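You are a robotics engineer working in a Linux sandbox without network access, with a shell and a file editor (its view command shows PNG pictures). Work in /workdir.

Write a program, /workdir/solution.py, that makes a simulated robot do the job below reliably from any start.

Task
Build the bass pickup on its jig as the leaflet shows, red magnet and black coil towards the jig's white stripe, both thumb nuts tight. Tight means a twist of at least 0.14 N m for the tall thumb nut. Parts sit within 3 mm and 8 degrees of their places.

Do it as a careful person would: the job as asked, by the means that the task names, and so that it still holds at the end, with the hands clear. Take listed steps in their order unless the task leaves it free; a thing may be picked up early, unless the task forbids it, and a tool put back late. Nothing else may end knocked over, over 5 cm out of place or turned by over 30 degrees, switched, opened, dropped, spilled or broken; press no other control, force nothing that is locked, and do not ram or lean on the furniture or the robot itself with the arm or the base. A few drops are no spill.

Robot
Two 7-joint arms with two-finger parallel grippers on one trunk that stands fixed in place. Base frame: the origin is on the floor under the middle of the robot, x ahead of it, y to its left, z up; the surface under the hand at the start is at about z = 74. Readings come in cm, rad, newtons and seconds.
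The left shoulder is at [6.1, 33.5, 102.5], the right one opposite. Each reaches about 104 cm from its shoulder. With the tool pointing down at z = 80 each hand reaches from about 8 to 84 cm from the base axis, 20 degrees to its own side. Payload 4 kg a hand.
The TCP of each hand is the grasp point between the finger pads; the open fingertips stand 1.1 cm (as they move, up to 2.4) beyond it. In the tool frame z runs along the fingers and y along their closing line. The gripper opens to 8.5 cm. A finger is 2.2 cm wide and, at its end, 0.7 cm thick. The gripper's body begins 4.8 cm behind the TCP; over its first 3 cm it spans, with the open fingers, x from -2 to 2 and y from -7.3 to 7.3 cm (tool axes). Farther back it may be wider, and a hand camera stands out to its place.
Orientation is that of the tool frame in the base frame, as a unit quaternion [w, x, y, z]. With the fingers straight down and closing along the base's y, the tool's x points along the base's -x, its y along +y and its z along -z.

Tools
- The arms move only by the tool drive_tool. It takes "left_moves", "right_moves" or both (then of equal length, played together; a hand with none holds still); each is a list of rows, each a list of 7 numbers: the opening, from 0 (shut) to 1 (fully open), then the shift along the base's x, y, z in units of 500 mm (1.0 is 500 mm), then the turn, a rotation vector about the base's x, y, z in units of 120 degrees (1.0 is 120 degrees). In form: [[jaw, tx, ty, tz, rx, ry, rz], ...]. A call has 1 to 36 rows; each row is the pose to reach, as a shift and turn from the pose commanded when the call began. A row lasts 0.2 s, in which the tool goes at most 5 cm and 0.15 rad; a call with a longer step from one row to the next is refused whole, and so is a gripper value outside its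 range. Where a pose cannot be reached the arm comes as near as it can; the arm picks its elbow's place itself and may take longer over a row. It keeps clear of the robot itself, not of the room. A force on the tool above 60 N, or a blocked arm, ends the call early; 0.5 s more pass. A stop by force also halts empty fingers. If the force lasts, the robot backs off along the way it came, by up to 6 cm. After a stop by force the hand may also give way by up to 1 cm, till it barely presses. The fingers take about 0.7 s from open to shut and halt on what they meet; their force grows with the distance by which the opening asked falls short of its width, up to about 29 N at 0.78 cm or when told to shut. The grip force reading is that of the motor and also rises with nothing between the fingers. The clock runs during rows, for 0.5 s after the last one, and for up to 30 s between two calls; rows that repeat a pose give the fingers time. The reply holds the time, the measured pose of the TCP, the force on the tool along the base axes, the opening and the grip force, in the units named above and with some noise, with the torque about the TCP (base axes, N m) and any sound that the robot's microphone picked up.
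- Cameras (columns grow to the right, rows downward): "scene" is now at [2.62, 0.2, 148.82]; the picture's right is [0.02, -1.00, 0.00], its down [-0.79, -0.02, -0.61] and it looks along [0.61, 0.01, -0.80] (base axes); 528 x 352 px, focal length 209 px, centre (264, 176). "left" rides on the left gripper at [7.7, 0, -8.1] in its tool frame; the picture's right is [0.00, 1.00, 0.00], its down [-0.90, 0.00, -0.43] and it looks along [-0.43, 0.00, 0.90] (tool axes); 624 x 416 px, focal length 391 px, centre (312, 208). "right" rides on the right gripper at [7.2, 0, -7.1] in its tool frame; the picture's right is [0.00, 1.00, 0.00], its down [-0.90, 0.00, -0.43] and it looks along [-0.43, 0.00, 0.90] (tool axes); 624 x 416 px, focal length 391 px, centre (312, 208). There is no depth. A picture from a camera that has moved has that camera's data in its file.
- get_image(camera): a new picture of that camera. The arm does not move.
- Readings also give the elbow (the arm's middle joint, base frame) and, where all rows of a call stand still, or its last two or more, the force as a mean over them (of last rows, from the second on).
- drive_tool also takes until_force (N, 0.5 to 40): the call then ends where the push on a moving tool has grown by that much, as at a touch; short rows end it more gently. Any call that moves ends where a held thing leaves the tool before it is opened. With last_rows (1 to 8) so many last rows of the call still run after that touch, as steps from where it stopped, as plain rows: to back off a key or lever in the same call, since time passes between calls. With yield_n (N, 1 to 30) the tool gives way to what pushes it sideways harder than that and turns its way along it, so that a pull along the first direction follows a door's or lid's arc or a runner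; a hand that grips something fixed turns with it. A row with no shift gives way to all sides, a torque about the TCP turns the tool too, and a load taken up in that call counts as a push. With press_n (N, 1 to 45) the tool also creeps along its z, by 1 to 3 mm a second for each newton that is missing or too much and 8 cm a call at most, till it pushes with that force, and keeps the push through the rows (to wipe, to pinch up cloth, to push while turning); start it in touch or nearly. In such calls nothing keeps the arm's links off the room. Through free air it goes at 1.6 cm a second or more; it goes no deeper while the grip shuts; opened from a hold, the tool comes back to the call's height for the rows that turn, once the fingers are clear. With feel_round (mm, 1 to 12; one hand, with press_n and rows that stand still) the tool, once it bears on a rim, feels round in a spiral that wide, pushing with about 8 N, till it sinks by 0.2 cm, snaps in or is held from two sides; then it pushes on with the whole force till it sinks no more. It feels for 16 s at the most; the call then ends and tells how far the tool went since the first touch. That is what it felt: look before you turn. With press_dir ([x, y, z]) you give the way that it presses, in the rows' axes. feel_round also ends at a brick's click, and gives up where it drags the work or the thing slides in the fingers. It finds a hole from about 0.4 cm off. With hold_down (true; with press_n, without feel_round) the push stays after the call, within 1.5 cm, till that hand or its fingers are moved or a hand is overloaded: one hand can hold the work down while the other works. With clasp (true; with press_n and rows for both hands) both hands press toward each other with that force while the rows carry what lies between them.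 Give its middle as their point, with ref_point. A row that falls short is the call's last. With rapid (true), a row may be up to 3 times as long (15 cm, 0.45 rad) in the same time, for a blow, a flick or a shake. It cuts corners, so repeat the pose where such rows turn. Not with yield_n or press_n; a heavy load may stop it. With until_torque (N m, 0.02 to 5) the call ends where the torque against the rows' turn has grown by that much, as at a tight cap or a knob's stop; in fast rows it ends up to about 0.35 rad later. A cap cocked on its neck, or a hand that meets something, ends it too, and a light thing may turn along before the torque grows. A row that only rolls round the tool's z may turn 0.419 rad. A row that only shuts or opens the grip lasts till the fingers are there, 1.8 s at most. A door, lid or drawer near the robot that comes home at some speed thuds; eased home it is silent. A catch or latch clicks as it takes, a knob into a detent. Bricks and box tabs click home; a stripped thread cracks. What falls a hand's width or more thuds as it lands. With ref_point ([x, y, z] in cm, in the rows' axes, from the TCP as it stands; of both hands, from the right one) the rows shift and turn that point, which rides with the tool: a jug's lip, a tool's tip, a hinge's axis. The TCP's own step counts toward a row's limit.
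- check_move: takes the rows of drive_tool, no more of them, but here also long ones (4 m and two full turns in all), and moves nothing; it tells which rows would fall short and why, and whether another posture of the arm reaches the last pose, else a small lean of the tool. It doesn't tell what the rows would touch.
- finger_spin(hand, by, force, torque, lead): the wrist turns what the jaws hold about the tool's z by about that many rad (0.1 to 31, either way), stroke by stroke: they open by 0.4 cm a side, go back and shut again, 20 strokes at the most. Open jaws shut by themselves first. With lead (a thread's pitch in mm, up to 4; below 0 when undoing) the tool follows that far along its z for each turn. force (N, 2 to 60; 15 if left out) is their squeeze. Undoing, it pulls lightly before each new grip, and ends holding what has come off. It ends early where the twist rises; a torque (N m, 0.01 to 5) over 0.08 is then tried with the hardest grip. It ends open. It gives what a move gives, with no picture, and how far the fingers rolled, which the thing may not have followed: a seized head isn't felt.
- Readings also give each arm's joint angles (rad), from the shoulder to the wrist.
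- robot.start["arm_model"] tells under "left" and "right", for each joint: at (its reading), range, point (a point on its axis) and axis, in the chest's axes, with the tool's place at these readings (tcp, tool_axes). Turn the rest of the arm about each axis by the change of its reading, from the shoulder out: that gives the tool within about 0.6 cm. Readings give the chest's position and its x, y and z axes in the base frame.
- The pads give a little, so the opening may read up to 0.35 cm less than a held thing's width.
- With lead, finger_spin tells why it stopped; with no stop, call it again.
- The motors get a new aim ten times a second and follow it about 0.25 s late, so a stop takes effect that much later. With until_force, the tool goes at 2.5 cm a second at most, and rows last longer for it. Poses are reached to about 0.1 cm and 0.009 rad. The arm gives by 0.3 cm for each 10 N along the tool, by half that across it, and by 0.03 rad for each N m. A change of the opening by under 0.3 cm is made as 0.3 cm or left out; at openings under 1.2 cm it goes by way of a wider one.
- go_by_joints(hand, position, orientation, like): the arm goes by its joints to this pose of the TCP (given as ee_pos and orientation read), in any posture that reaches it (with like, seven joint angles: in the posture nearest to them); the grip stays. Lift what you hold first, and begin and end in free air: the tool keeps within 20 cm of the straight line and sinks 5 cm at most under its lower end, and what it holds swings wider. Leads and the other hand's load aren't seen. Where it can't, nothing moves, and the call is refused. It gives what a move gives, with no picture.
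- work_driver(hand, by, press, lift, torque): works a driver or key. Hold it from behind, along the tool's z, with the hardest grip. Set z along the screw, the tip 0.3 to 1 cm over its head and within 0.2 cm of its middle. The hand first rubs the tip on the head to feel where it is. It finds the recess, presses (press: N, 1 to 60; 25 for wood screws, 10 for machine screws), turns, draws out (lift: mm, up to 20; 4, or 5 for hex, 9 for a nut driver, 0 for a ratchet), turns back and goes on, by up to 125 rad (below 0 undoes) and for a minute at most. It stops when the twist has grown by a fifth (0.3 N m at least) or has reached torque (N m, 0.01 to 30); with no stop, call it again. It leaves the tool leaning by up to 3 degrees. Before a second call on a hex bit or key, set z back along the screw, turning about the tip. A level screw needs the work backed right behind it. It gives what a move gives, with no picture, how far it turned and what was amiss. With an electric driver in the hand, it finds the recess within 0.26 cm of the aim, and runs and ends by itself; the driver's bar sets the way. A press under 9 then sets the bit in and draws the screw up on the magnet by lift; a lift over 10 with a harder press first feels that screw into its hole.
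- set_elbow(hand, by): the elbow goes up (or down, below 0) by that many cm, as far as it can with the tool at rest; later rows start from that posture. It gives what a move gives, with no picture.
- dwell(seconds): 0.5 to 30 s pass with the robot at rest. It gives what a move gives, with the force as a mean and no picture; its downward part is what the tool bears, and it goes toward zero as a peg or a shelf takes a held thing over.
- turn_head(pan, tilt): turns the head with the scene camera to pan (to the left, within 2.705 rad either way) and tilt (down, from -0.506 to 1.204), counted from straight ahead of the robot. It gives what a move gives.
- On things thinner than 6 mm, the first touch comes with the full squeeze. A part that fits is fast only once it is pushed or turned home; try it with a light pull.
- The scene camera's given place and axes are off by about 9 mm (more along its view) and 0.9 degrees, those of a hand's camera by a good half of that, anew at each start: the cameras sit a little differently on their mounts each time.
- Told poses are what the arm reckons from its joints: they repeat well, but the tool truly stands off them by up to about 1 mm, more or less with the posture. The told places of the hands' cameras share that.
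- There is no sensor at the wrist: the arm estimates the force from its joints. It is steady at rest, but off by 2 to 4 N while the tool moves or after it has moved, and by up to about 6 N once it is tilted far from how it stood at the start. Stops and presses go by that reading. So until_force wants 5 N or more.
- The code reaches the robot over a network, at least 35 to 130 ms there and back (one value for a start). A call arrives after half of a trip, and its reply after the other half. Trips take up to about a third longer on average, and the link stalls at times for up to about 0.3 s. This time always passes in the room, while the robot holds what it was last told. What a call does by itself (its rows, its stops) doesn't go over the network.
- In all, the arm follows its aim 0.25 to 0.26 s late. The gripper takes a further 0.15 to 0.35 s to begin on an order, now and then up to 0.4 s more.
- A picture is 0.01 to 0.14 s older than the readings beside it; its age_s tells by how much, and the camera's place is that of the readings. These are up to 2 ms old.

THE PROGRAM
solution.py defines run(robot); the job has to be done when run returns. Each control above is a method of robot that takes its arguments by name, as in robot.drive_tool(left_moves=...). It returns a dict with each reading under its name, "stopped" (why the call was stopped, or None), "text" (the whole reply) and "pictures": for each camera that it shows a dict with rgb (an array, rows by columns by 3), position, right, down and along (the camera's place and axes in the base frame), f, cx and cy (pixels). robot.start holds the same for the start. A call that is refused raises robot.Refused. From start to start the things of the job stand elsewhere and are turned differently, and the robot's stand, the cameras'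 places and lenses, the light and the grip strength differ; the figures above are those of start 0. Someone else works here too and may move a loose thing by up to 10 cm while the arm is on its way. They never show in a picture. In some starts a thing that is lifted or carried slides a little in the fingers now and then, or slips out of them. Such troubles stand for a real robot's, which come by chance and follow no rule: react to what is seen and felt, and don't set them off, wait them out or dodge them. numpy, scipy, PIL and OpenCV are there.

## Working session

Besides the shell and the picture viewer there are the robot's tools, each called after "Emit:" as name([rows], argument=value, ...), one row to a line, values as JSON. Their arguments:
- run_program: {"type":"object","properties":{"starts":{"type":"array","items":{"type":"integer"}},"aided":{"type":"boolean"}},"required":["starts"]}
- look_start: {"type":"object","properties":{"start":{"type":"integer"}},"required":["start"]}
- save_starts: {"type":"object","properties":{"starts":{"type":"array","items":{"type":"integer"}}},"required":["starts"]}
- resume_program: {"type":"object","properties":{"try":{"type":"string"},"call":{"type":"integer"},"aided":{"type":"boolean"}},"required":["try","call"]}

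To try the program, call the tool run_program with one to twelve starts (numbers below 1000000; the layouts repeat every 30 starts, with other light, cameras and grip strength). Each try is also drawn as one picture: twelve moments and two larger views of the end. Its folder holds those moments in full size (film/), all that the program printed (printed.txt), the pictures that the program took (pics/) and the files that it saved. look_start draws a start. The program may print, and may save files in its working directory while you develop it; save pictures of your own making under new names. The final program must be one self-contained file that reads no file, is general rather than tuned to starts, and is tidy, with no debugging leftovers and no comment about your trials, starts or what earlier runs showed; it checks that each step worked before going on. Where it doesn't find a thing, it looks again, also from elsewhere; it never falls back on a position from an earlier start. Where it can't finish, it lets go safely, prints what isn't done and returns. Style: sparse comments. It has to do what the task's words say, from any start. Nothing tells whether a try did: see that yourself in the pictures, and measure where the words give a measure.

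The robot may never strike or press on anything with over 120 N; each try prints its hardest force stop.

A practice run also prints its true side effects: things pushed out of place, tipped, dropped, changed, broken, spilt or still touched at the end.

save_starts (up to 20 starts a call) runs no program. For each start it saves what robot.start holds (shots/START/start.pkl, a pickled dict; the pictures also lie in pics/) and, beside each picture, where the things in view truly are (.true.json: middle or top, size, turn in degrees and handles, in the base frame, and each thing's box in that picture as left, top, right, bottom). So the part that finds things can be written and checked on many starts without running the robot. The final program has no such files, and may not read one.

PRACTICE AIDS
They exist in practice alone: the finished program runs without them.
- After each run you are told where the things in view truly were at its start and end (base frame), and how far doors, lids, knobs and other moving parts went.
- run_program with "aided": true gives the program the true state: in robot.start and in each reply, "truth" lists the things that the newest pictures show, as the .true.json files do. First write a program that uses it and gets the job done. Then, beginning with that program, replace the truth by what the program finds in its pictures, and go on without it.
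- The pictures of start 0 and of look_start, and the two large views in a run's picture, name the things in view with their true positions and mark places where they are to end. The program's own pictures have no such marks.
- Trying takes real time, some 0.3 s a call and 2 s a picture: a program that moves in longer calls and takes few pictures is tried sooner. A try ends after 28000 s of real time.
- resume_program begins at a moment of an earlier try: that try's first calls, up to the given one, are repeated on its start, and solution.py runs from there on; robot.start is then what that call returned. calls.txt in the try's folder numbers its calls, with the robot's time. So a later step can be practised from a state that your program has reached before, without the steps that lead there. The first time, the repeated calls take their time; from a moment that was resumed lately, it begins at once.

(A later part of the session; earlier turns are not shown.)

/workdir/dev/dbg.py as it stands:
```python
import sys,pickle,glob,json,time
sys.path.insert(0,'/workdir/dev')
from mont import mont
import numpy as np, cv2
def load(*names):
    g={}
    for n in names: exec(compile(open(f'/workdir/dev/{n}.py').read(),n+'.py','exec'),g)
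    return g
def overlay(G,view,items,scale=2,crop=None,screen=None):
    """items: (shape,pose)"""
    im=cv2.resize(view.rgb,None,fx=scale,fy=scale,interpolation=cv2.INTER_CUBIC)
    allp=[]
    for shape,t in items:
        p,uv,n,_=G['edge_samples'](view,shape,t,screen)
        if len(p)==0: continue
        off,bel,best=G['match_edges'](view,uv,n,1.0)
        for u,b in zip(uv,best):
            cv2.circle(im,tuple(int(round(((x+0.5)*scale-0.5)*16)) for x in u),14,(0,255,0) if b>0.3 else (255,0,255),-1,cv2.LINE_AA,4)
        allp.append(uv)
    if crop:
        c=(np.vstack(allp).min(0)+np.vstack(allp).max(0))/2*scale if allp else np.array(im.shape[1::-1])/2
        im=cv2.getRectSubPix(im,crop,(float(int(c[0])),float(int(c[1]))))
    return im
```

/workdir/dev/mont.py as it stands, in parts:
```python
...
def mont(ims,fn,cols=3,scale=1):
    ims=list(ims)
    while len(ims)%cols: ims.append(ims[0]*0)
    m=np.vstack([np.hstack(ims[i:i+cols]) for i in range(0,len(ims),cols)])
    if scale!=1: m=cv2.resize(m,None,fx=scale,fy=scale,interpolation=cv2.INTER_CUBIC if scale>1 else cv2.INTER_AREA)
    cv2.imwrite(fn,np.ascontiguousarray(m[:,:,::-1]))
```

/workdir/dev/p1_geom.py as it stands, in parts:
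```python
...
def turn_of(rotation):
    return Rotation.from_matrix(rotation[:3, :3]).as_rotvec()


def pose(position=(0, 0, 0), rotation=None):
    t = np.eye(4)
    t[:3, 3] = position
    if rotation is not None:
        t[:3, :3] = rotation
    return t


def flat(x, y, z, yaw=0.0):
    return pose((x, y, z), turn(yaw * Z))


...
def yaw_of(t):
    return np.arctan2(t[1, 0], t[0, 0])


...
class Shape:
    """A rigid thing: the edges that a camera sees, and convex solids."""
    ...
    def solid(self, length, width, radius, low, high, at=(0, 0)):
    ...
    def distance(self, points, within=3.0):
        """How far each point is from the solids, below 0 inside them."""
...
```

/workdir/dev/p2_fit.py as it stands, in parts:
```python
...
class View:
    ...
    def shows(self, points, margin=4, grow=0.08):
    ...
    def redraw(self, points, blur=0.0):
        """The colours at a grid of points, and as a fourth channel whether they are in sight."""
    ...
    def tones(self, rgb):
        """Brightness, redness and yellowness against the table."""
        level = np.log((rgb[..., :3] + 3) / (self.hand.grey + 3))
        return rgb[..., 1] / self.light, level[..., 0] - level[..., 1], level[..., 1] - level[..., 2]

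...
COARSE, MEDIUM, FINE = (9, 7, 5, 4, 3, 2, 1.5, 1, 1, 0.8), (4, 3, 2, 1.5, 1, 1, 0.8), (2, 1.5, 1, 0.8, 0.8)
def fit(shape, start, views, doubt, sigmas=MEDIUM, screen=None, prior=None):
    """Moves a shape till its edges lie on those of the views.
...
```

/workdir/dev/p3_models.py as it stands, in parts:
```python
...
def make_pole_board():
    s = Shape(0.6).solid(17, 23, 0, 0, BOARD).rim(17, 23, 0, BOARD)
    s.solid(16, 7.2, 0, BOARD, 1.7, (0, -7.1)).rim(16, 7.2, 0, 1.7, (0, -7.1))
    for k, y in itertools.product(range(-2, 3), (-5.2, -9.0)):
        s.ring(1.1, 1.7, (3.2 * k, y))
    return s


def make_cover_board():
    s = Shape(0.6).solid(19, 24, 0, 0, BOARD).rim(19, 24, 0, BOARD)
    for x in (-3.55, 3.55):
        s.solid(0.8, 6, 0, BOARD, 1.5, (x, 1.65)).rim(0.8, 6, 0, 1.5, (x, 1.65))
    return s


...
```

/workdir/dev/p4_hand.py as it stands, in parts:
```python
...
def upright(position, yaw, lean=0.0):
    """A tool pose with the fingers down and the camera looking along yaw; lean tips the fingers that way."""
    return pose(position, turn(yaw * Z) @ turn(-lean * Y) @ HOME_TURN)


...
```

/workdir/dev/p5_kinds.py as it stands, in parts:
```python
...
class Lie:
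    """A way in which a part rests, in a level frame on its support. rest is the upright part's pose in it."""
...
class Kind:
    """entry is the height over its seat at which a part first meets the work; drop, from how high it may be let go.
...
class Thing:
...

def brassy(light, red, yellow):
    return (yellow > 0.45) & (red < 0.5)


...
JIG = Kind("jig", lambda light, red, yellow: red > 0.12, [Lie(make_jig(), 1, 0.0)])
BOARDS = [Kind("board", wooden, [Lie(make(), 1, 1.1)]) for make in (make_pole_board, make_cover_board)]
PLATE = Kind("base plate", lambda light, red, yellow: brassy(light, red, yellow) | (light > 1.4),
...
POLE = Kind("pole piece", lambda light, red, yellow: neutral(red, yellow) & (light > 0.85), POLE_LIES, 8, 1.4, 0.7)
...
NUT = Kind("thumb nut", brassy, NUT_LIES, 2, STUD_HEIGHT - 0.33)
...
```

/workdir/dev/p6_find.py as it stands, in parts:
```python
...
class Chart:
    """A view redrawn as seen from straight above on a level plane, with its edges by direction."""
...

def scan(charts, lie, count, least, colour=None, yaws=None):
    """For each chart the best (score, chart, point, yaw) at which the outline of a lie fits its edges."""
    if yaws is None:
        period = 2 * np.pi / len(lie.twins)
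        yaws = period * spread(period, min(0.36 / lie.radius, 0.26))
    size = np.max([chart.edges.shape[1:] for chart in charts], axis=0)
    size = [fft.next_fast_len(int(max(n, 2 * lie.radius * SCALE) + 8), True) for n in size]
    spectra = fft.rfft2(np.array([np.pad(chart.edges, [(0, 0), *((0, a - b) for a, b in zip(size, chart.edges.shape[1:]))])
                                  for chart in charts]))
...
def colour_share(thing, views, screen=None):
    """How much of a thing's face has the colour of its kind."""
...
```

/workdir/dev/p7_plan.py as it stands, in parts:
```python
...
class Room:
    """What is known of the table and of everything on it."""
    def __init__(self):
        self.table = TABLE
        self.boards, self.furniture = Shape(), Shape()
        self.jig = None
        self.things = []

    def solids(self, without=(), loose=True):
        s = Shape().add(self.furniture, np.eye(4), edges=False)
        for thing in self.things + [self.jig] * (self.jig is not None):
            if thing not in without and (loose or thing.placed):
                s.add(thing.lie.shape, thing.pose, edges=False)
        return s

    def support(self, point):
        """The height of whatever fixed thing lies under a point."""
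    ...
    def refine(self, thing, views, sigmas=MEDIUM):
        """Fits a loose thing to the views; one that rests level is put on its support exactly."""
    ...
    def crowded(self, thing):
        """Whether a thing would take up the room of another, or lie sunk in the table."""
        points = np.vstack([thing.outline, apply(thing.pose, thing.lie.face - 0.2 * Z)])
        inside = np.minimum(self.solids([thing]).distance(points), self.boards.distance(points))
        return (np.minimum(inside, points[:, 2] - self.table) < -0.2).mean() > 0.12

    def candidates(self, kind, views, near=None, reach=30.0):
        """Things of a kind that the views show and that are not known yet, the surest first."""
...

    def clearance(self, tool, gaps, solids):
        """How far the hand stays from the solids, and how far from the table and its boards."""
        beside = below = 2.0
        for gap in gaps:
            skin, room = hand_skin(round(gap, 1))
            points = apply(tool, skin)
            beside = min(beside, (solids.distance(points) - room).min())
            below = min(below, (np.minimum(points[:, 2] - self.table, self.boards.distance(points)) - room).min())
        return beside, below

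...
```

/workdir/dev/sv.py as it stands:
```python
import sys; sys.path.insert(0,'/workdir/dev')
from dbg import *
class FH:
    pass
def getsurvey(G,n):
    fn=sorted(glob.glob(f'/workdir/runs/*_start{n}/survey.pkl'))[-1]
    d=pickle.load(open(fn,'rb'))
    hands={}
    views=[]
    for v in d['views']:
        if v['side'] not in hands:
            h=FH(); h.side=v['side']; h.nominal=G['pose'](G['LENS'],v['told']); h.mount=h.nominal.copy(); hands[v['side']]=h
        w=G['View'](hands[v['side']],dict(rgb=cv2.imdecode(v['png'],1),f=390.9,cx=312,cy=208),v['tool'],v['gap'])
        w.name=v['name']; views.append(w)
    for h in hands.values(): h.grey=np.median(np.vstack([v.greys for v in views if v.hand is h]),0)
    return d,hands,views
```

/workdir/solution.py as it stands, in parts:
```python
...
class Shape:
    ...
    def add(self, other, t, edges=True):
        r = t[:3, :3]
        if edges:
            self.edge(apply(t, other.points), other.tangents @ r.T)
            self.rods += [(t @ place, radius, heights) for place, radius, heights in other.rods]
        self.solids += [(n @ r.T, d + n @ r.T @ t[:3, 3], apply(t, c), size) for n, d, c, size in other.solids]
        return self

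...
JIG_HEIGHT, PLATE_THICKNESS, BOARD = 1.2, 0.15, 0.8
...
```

View /tmp/c.png

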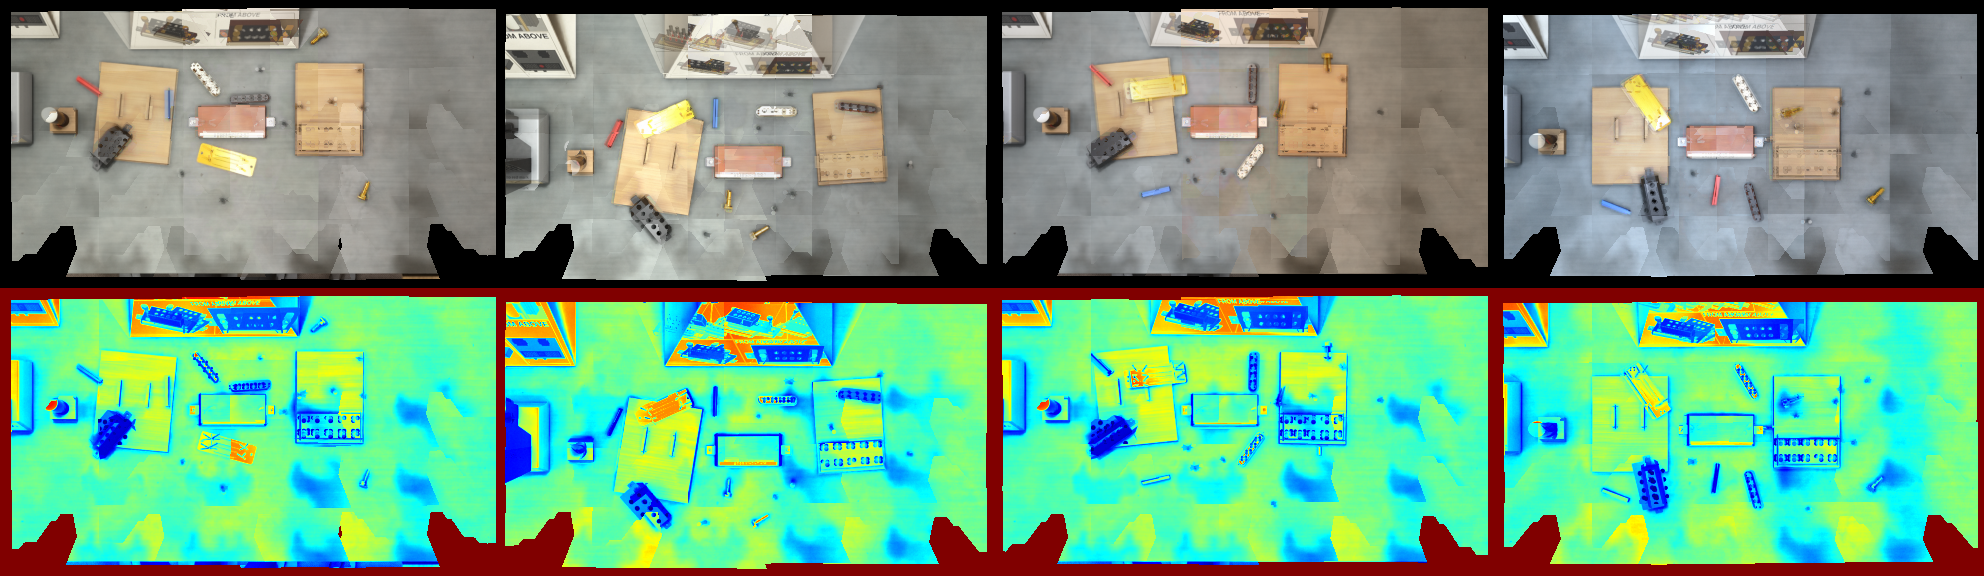

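```bash
cd /workdir; python3 - <<'E'
s=open('dev/p7_plan.py').read()
s=s.replace('''    def clearance(''','''    def find_boards(self, views):
        charts = [Chart(view, self.table + BOARD + 0.3) for view in views]
        for kind in BOARDS:
            shape, doubt = kind.upright.shape, (0.5, 0.5, 0.005, 0.0005, 0.0005, 0.05)
            fits = [fit(shape, flat(*point[:2], self.table, yaw), views, doubt, COARSE)
                    for _, _, point, yaw in scan(charts, kind.upright, 1, 0.1, kind.colour)[:3]]
            best = max(fits, key=lambda result: result.score, default=None)
            if best is not None and best.score > 0.4:
                self.boards.add(shape, best.pose, edges=False)

    def find_furniture(self, views, cell=0.25):
        """Boxes in whatever else hides the table in all views."""
        xs, ys = np.arange(30, 100, cell), np.arange(-70, 60, cell)
        ground = np.stack(np.meshgrid(xs, ys, [self.table]), -1)[:, :, 0]
        seen, bare = np.zeros((2, *ground.shape[:2]), bool)
        for view in views:
            image = view.redraw(ground, 1.0)
            light, red, yellow = view.tones(image)
            rough = cv2.morphologyEx(np.log(light + 0.1), cv2.MORPH_GRADIENT, np.ones((5, 5))) > 0.22
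            sight = cv2.erode(image[..., 3], np.ones((5, 5))) > 250
            seen |= sight
            bare |= sight & ~rough & (light > 0.35) & (light < 1.33) & (np.abs(red) < 0.12) & (np.abs(yellow) < 0.13)
        known = self.solids().add(self.boards, np.eye(4), edges=False).distance(ground.reshape(-1, 3) + 0.4 * Z) < 1.6
        mask = (seen & ~bare & ~known.reshape(seen.shape)).astype(np.uint8)
        for operation, size in ((cv2.MORPH_OPEN, 15), (cv2.MORPH_CLOSE, 13)):
            mask = cv2.morphologyEx(mask, operation, cv2.getStructuringElement(cv2.MORPH_ELLIPSE, (size, size)))
        for contour in cv2.findContours(mask, cv2.RETR_EXTERNAL, cv2.CHAIN_APPROX_NONE)[0]:
            middle, size, degrees = cv2.minAreaRect(contour)
            length, width = np.array(size) * cell
            if length * width > 20:
                box = Shape().solid(length - 0.5, width - 0.5, 0, 0, 11 if length * width < 90 else 27)
                at = flat(xs[0] + middle[0] * cell, ys[0] + middle[1] * cell, self.table, np.radians(degrees))
                self.furniture.add(box, at, edges=False)
                self.dbg.append((at[:2,3].round(1).tolist(),round(float(length),1),round(float(width),1),round(degrees)))

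    def clearance(''')
s=s.replace("        self.things = []\n","        self.things = []\n        self.dbg = []\n")
open('dev/p7_plan.py','w').write(s)
E
cat > /tmp/b.py <<'E'
import sys; sys.path.insert(0,'/workdir/dev')
from sv import *
G=load('p1_geom','p2_fit','p3_models','p4_hand','p5_kinds','p6_find','p7_plan'); globals().update({k:v for k,v in G.items() if not k.startswith('__')})
np.set_printoptions(precision=2,suppress=True,linewidth=170)
cal=pickle.load(open('/tmp/cal.pkl','rb'))
ims=[]
for n in map(int,sys.argv[1:]):
    d,hands,views=getsurvey(G,n)
    for s,h in hands.items(): h.mount=cal[n,s]
    views=[v for v in views if v.name=='survey']
    room=Room(); room.jig=Thing(JIG,JIG.upright,cal[n,'jig']); room.jig.placed=True
    room.find_boards(views)
    for k in PARTS[:4]:
        room.things.append(room.candidates(k,views)[0])
    t0=time.time(); room.find_furniture(views); print(n,d['jig'],room.dbg,'%.1f'%(time.time()-t0))
    pickle.dump(dict(boards=room.boards.solids,furn=room.furniture.solids,things=[(PARTS.index(t.kind),t.pose) for t in room.things]),open(f'/tmp/room{n}.pkl','wb'))
E
python3 /tmp/b.py 0 1 2 3 5 > /tmp/o1 & python3 /tmp/b.py 6 9 11 14 15 > /tmp/o2; wait; cat /tmp/o1 /tmp/o2
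```

```text
0 [66.6 -6.  75.2] [([90.7, 42.4], 5.0, 11.6, 15), ([66.6, 36.3], 7.7, 8.8, 5), ([89.4, -0.2], 42.0, 10.2, 90)] 0.6
1 [ 56.6 -11.   75.2] [([53.8, 46.0], 6.5, 8.5, 90), ([85.6, 40.5], 17.5, 14.8, 90), ([56.6, 30.9], 7.8, 7.8, 0), ([85.0, -12.1], 16.0, 41.7, 0)] 0.4
2 [66.6 -6.  75.2] [([90.8, 42.2], 5.3, 11.5, 20), ([66.6, 36.4], 8.8, 7.8, 90), ([90.8, 12.4], 11.2, 6.5, 90), ([69.9, 17.0], 20.2, 25.0, 87), ([89.8, -8.2], 25.3, 8.1, 87)] 0.6
3 [ 61.6 -11.   75.2] [([59.1, 45.6], 5.8, 9.2, 90), ([85.9, 38.6], 10.4, 17.2, 26), ([61.5, 31.0], 7.5, 7.5, 90), ([87.4, -8.0], 12.8, 27.6, 1), ([87.7, -29.5], 11.2, 12.8, 88)] 1.2
5 [56.6 -6.  75.2] [([86.5, 42.2], 12.0, 14.0, 90), ([56.4, 35.9], 7.8, 7.2, 90), ([85.8, 8.1], 15.5, 10.8, 0), ([86.2, -8.1], 15.0, 19.8, 0), ([78.5, -21.6], 6.2, 4.5, 90)] 0.9
6 [66.6 -6.  75.2] [([90.4, 44.1], 3.8, 8.8, 0), ([66.6, 36.4], 8.8, 7.8, 90), ([89.6, -1.1], 9.2, 25.8, 0), ([89.0, -25.9], 7.2, 12.9, 45)] 0.6
9 [61.6 -6.  75.2] [([88.9, 40.6], 7.8, 7.8, 90), ([61.5, 36.1], 8.2, 7.5, 90), ([87.5, 0.4], 11.0, 26.8, 0), ([85.0, -18.4], 5.5, 8.8, 0)] 1.7
11 [ 66.6 -11.   75.2] [([63.2, 45.1], 5.2, 7.5, 90), ([91.5, 43.5], 3.6, 9.0, 5), ([66.6, 31.2], 8.5, 7.8, 90), ([89.8, -4.2], 39.1, 8.6, 86)] 0.5
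14 [ 61.6 -11.   75.2] [([56.9, 46.1], 5.8, 4.2, 90), ([88.9, 34.8], 6.0, 7.8, 90), ([61.5, 31.0], 7.5, 7.5, 90), ([87.5, -3.2], 11.9, 28.1, 1), ([87.6, -27.8], 8.0, 11.2, 90)] 1.5
15 [ 61.6 -11.   75.2] [([58.5, 45.4], 4.8, 8.0, 90), ([90.1, 34.0], 4.5, 6.2, 90), ([61.2, 31.0], 7.5, 7.5, 0), ([87.4, -2.5], 13.2, 31.5, 0), ([87.9, -26.8], 12.3, 11.4, 6)] 0.5
```

```bash
cd /workdir; cat > /tmp/c.py <<'E'
import sys; sys.path.insert(0,'/workdir/dev')
from sv import *
G=load('p1_geom','p2_fit','p3_models','p4_hand','p5_kinds','p6_find','p7_plan'); globals().update({k:v for k,v in G.items() if not k.startswith('__')})
cal=pickle.load(open('/tmp/cal.pkl','rb'))
ims=[]
for n in (0,1,2,3,5,6,9,11,14,15):
    d,hands,views=getsurvey(G,n)
    for s,h in hands.items(): h.mount=cal[n,s]
    views=[v for v in views if v.name=='survey']
    xs=np.arange(97,45,-0.25); ys=np.arange(52,-45,-0.25)
    ground=np.dstack([*np.meshgrid(xs,ys,indexing='ij'),np.full((len(xs),len(ys)),74.)])
    seen,bare=np.zeros((2,*ground.shape[:2]))
    for view in views:
        image = view.redraw(ground, 1.0)
        light, red, yellow = view.tones(image)
        rough = cv2.morphologyEx(np.log(light + 0.1), cv2.MORPH_GRADIENT, np.ones((5, 5))) > 0.22
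        sight = cv2.erode(image[..., 3], np.ones((5, 5))) > 250
        seen += sight
        bare += sight & ~rough & (light > 0.35) & (light < 1.33) & (np.abs(red) < 0.12) & (np.abs(yellow) < 0.13)
    im=(255*(1-bare/np.maximum(seen,1))).astype(np.uint8)
    ims.append(np.dstack([im,im*(seen>0),im*(seen>0)]))
mont(ims,'/tmp/c.png',4)
for n in (2,3,5,11):
    d,hands,views=getsurvey(G,n)
    for s,h in hands.items(): h.mount=cal[n,s]
    views=[v for v in views if v.name=='survey']
    charts=[Chart(v,75.1) for v in views]
    b=BOARDS[1]
    c=scan(charts,b.upright,2,0.1,b.colour)
    print(n,[t for t in d['truth'] if t['name']=='cover board'][:1],[(round(float(s),2),p[:2].round(1).tolist(),round(np.degrees(y))) for s,_,p,y in c[:6]])
E
python3 /tmp/c.py
```

```text
2 [{'name': 'cover board', 'centre': [69.8, 17.0, 74.7], 'size': [19.0, 24.0, 1.5], 'yaw': -92.0, 'tilt': 0, 'foot_top_z': [74.0, 75.5]}] [(0.18, [72.1, 14.2], 178), (0.17, [74.1, 16.9], 88), (0.16, [72.2, 14.3], 178), (0.16, [61.1, -23.8], 359), (0.15, [58.4, -23.9], 359), (0.15, [67.6, 19.8], 178)]
3 [{'name': 'cover board', 'centre': [64.9, 11.9, 74.7], 'size': [19.0, 24.0, 1.5], 'yaw': -88.0, 'tilt': 0, 'foot_top_z': [74.0, 75.5]}] [(0.29, [64.8, 11.9], 272), (0.28, [64.7, 11.8], 272), (0.2, [68.3, 12.0], 92), (0.2, [64.8, 11.9], 272), (0.2, [68.4, 12.0], 92), (0.18, [64.8, 11.9], 272)]
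5 [{'name': 'cover board', 'centre': [54.7, 17.0, 74.7], 'size': [19.0, 24.0, 1.5], 'yaw': -88.0, 'tilt': 0, 'foot_top_z': [74.0, 75.5]}] [(0.28, [54.7, 16.9], 272), (0.28, [54.8, 17.0], 272), (0.21, [58.0, 17.1], 92), (0.21, [58.0, 17.1], 92), (0.2, [54.7, 17.0], 272), (0.19, [54.6, 17.0], 272)]
11 [{'name': 'cover board', 'centre': [68.1, 11.5, 74.7], 'size': [19.0, 24.0, 1.5], 'yaw': -90.0, 'tilt': 0, 'foot_top_z': [74.0, 75.5]}] [(0.28, [68.1, 11.5], 269), (0.27, [68.0, 11.5], 271), (0.26, [67.9, 11.6], 269), (0.23, [67.9, 11.5], 271), (0.2, [71.1, 11.5], 89), (0.19, [71.4, 11.5], 91)]
```

View /tmp/c.png

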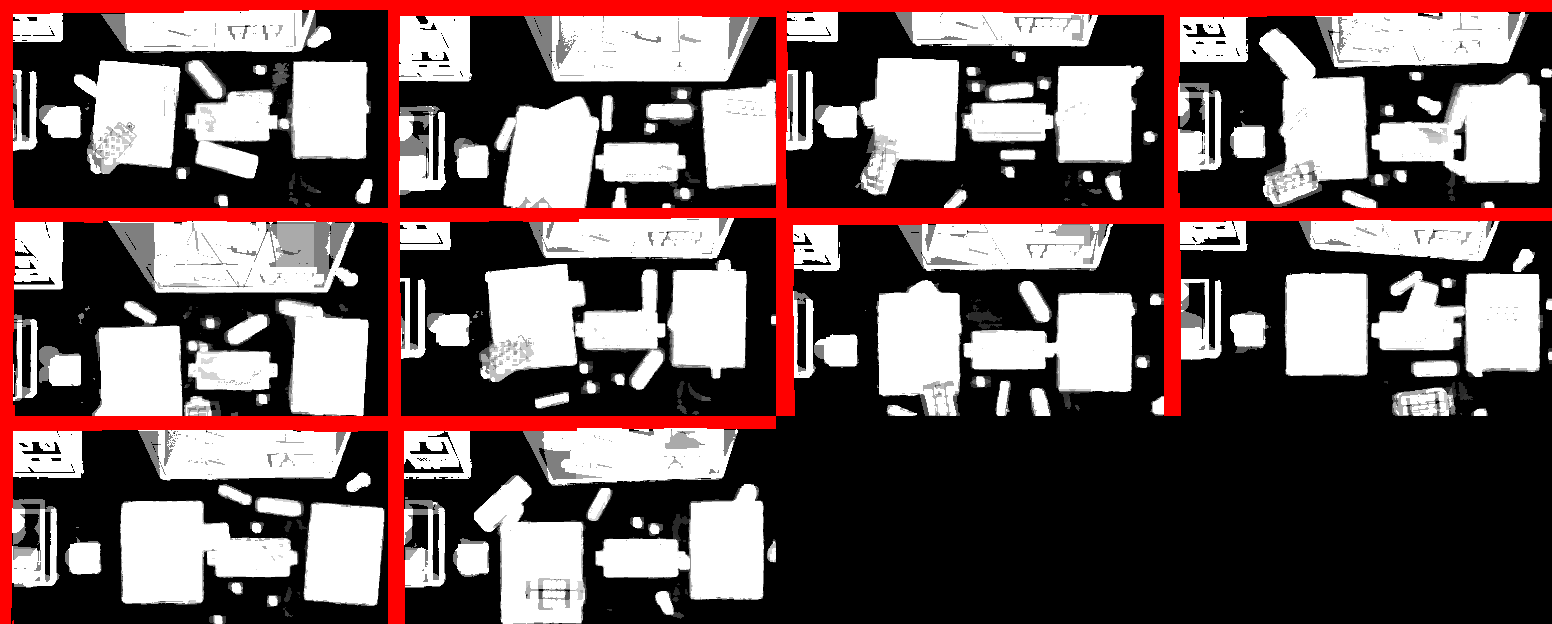

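```bash
cd /workdir; python3 - <<'E'
s=open('dev/p7_plan.py').read()
a=s.index('    def find_boards'); b=s.index('    def clearance')
s=s[:a]+'''    def find_boards(self, views):
        for middle, length, width, yaw in Ground(views, self.table + BOARD).patches(wooden, 0.5):
            if length * width > 200:
                fits = [(fit(shape, flat(*middle, self.table, yaw + k * np.pi / 2), views,
                             (0.5, 0.5, 0.005, 0.0005, 0.0005, 0.05), COARSE), shape) for shape in BOARDS for k in range(4)]
                best, shape = max(fits, key=lambda pair: pair[0].score)
                self.dbg.append((best.pose[:2,3].round(1).tolist(),round(np.degrees(yaw_of(best.pose))),np.sort([f.score for f,_ in fits])[-2:].round(2).tolist()))
                if best.score > 0.3:
                    self.boards.add(shape, best.pose, edges=False)

    def find_furniture(self, views):
        """Boxes in whatever else hides the table."""
        ground = Ground(views, self.table)
        known = self.solids().add(self.boards, np.eye(4), edges=False).distance(ground.points.reshape(-1, 3) + 0.4 * Z)
        for middle, length, width, yaw in ground.patches(covered, 0.7, known.reshape(ground.points.shape[:2]) > 1.6):
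            if length * width > 20:
                box = Shape().solid(length - 0.6, width - 0.6, 0, 0, 11 if length * width < 90 else 27)
                self.furniture.add(box, flat(*middle, self.table, yaw), edges=False)
                self.dbg.append((middle.round(1).tolist(),round(float(length),1),round(float(width),1),round(np.degrees(yaw))))

'''+s[b:]
open('dev/p7_plan.py','w').write(s)
s=open('dev/p5_kinds.py').read()
s=s.replace('''BOARDS = [Kind("board", wooden, [Lie(make(), 1, 1.1)]) for make in (make_pole_board, make_cover_board)]''','''BOARDS = (make_pole_board(), make_cover_board())''')
s=s.replace('''def brassy(''','''def covered(light, red, yellow):
    rough = cv2.morphologyEx(np.log(light + 0.1), cv2.MORPH_GRADIENT, np.ones((5, 5))) > 0.22
    return rough | (np.abs(light - 0.84) > 0.49) | (np.abs(red) > 0.12) | (np.abs(yellow) > 0.13)


def brassy(''')
s=s.replace("return (yellow > 0.45) & (red < 0.5)","return (yellow > 0.38) & (red < 0.5) & (yellow > 1.6 * red)")
open('dev/p5_kinds.py','w').write(s)
s=open('dev/p6_find.py').read()
s=s.replace('''def scan(''','''class Ground:
    """All views redrawn on one level grid."""
    CELL = 0.25

    def __init__(self, views, z):
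        self.points = np.stack(np.meshgrid(np.arange(32, 100, self.CELL), np.arange(-70, 60, self.CELL), [z]), -1)[:, :, 0]
        images = [view.redraw(self.points, 1.0) for view in views]
        self.tones = [view.tones(image) for view, image in zip(views, images)]
        self.sight = np.array([cv2.erode(image[..., 3], np.ones((5, 5))) > 250 for image in images])

    def patches(self, test, share, allowed=True):
        """(middle, length, width, yaw) of the wide patches that pass a test in this share of the views."""
        passed = (np.array([test(*tones) for tones in self.tones]) & self.sight).sum(0)
        mask = ((passed > share * self.sight.sum(0)) & allowed).astype(np.uint8)
        mask = ndimage.binary_fill_holes(cv2.morphologyEx(mask, cv2.MORPH_CLOSE, np.ones((4, 4), np.uint8)))
        mask = cv2.morphologyEx(mask.astype(np.uint8), cv2.MORPH_OPEN, cv2.getStructuringElement(cv2.MORPH_ELLIPSE, (15, 15)))
        boxes = map(cv2.minAreaRect, cv2.findContours(mask, cv2.RETR_EXTERNAL, cv2.CHAIN_APPROX_NONE)[0])
        return [(self.points[0, 0, :2] + np.array(middle) * self.CELL, *np.array(size) * self.CELL, np.radians(degrees))
                for middle, size, degrees in boxes]


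def scan(''')
open('dev/p6_find.py','w').write(s)
E
python3 /tmp/b.py 0 1 2 3 5 > /tmp/o1 & python3 /tmp/b.py 6 9 11 14 15 > /tmp/o2; wait; cat /tmp/o1 /tmp/o2
cat > /tmp/c.py <<'E'
import sys; sys.path.insert(0,'/workdir/dev')
from sv import *
G=load('p1_geom','p2_fit','p3_models','p4_hand','p5_kinds','p6_find','p7_plan'); globals().update({k:v for k,v in G.items() if not k.startswith('__')})
np.set_printoptions(precision=2,suppress=True,linewidth=170)
cal=pickle.load(open('/tmp/cal.pkl','rb'))
ims=[]
for n,key in ((1,'thumb'),(5,'thumb'),(14,'thumb'),(6,'thumb'),(6,'pole piece'),(9,'pole piece')):
    d,hands,views=getsurvey(G,n)
    for s,h in hands.items(): h.mount=cal[n,s]
    views=[v for v in views if v.name=='survey']
    room=Room(); room.jig=Thing(JIG,JIG.upright,cal[n,'jig']); room.jig.placed=True
    r=pickle.load(open(f'/tmp/room{n}.pkl','rb')); room.boards.solids=r['boards']; room.furniture.solids=r['furn']
    k=NUT if key=='thumb' else POLE; lie=k.lies[1]
    c=scan([Chart(v,74.3+lie.top) for v in views],lie,2+2*k.count,0.15,k.colour)
    for t in d['truth']:
        if key in t['name'] and t['tilt']>45:
            m=[(i,x) for i,x in enumerate(c) if np.linalg.norm(x[2][:2]-t['centre'][:2])<1.5]
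            print(n,t['centre'],t['yaw'],t['tilt'],[(i,round(float(x[0]),2),(x[2][:2]-t['centre'][:2]).round(1).tolist(),round(np.degrees(x[3]))) for i,x in m[:4]])
            if m:
                x=m[0][1]; th=room.refine(Thing(k,lie,flat(*x[2][:2],room.support(x[2]),x[3])),views)
                print('     ',th.score,th.position,turn_of(th.pose),colour_share(th,views),room.crowded(th))
                for v in [v for v in views if v.shows(th.outline).mean()>.35][:2]: ims.append(overlay(G,v,[(lie.shape,th.pose)],3,(200,200)))
mont(ims,'/tmp/c.png',8)
E
python3 /tmp/c.py
```

```text
0 [66.6 -6.  75.2] [([68.7, 18.3], -95, [0.5, 0.6]), ([69.7, -30.2], -90, [0.38, 0.77]), ([90.5, 42.9], 12.2, 7.0, 90), ([66.8, 36.5], 7.7, 8.8, 5), ([89.6, -1.9], 10.2, 45.7, 0)] 0.8
1 [ 56.6 -11.   75.2] [([56.6, 11.4], -99, [0.51, 0.61]), ([62.7, -36.1], -86, [0.24, 0.74]), ([54.1, 45.2], 8.5, 8.8, 90), ([85.2, 40.6], 16.0, 17.7, 0), ([56.9, 31.1], 7.8, 7.8, 90), ([85.2, -11.4], 16.0, 45.2, 0)] 1.0
2 [66.6 -6.  75.2] [([69.9, 17.0], -92, [0.48, 0.56]), ([68.7, -27.5], -90, [0.34, 0.76]), ([90.6, 43.2], 12.5, 7.2, 90), ([66.9, 36.6], 8.8, 7.8, 90), ([90.1, -4.5], 45.5, 8.2, 90)] 1.7
3 [ 61.6 -11.   75.2] [([64.9, 11.9], -88, [0.53, 0.64]), ([63.6, -32.5], -90, [0.32, 0.72]), ([59.5, 45.0], 7.5, 9.5, 90), ([87.5, 39.9], 16.7, 11.0, 90), ([61.8, 31.2], 7.5, 7.5, 90), ([87.7, -12.4], 13.2, 45.2, 1)] 0.5
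5 [56.6 -6.  75.2] [([54.8, 16.9], -88, [0.54, 0.65]), ([57.6, -30.1], -93, [0.23, 0.66]), ([85.5, 42.6], 12.1, 16.7, 89), ([56.6, 36.1], 7.8, 7.2, 90), ([85.1, -8.2], 17.8, 44.0, 0)] 0.7
6 [66.6 -6.  75.2] [([69.7, 16.2], -84, [0.47, 0.51]), ([69.5, -28.1], -91, [0.33, 0.75]), ([90.4, 43.0], 12.5, 6.8, 90), ([66.9, 36.6], 8.8, 7.8, 90), ([89.9, -9.0], 9.7, 45.5, 0)] 1.1
9 [61.6 -6.  75.2] [([63.1, 16.5], -90, [0.43, 0.58]), ([63.6, -27.5], -90, [0.29, 0.77]), ([87.4, 42.2], 11.5, 11.2, 90), ([61.8, 36.4], 8.2, 7.5, 90), ([87.6, -6.8], 11.2, 45.0, 0)] 0.6
11 [ 66.6 -11.   75.2] [([68.0, 11.5], -90, [0.6, 0.68]), ([68.6, -32.4], -90, [0.39, 0.78]), ([63.6, 44.5], 7.8, 7.0, 0), ([90.4, 40.1], 16.2, 7.2, 90), ([66.9, 31.5], 8.5, 7.8, 90), ([89.3, -6.9], 45.3, 9.8, 89)] 0.7
14 [ 61.6 -11.   75.2] [([63.1, 11.6], -90, [0.52, 0.6]), ([62.6, -33.8], -95, [0.3, 0.56]), ([59.1, 45.2], 8.0, 8.8, 90), ([87.8, 40.4], 17.2, 11.5, 90), ([61.8, 31.2], 7.5, 7.5, 90), ([87.6, -10.0], 45.5, 12.2, 90), ([37.8, -47.4], 4.2, 5.5, 90)] 0.7
15 [ 61.6 -11.   75.2] [([57.9, 13.7], -90, [0.56, 0.64]), ([63.6, -32.5], -90, [0.39, 0.76]), ([59.4, 44.6], 6.8, 9.2, 90), ([88.9, 40.0], 9.2, 16.5, 0), ([61.5, 31.2], 7.5, 7.5, 0), ([87.6, -9.6], 46.2, 13.2, 90)] 1.7
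1 [39.2, -14.0, 74.8] -59.0 82 [(2, 0.31, [0.1, 0.1], 121)]
      0.34517525993966036 [ 38.94 -13.73  73.71] [ 0.2  -0.11  2.09] 0.1875 False
1 [47.2, -5.9, 74.8] 73.0 82 [(0, 0.34, [0.0, 0.0], 180), (4, 0.3, [-0.0, -0.1], 163), (6, 0.29, [-0.1, 0.1], 172), (35, 0.19, [1.3, 0.0], 347)]
      0.5386270919082595 [47.16 -5.91 73.98] [-0.    0.    3.05] 0.6083333333333334 False
5 [36.2, -6.5, 74.8] 157.0 82 [(1, 0.36, [-0.0, -0.0], 29)]
      0.5915627165949217 [36.17 -6.55 74.  ] [-0.    0.    0.55] 0.9875 False
5 [80.2, -34.2, 74.8] -2.0 82 [(0, 0.36, [-0.2, 0.0], 239), (4, 0.29, [0.1, 0.3], 230)]
      0.5362969104424069 [ 80.1  -34.21  74.  ] [ 0.    0.   -2.21] 0.6875 False
14 [80.2, -37.2, 74.8] 43.0 82 [(2, 0.33, [0.1, -0.1], 297), (5, 0.3, [0.1, 0.0], 306)]
      0.46980597706369154 [ 80.32 -37.26  73.95] [ 0.    0.   -1.03] 0.6375 False
14 [63.4, -48.6, 74.8] 108.0 82 [(0, 0.36, [-0.0, -0.1], 4), (3, 0.32, [-0.1, -0.0], 4), (39, 0.18, [-1.2, -0.1], 172)]
      0.542336653408715 [ 63.47 -48.6   73.98] [-0.    0.    0.11] 0.9125000000000001 False
6 [81.1, -31.8, 75.3] 2.0 97 [(0, 0.4, [-0.0, 0.1], 4), (2, 0.34, [0.2, 0.0], 356)]
      0.4859162209512035 [ 81.06 -31.84  74.19] [-0.01  0.15  0.07] 0.94375 False
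6 [69.8, -19.9, 75.6] -16.0 82 [(1, 0.35, [-0.3, 0.0], 163), (3, 0.33, [0.3, -0.1], 163), (13, 0.27, [0.1, -0.4], 172), (14, 0.27, [-0.0, -0.4], 163)]
      0.4636581824931401 [ 69.76 -19.91  74.76] [-0.    0.    2.87] 0.6980292792792793 False
6 [56.4, -29.8, 74.5] -90.0 90 [(0, 0.53, [-0.0, 0.0], 8), (1, 0.53, [-0.1, 0.1], 8), (11, 0.44, [-0.0, -0.2], 172), (93, 0.34, [-0.0, -0.3], 8)]
      0.4627278940883254 [ 56.36 -29.8   73.72] [-0.    0.02  0.02] 1.0 False
9 [62.2, -17.8, 74.8] 28.0 69 [(7, 0.45, [-0.1, -0.1], 97), (8, 0.45, [0.0, 0.0], 82), (11, 0.43, [0.0, -0.1], 82), (94, 0.34, [0.5, 0.3], 112)]
      0.3752561583429673 [ 62.26 -17.85  74.01] [-0.    0.    1.65] 0.6373626373626374 False
```

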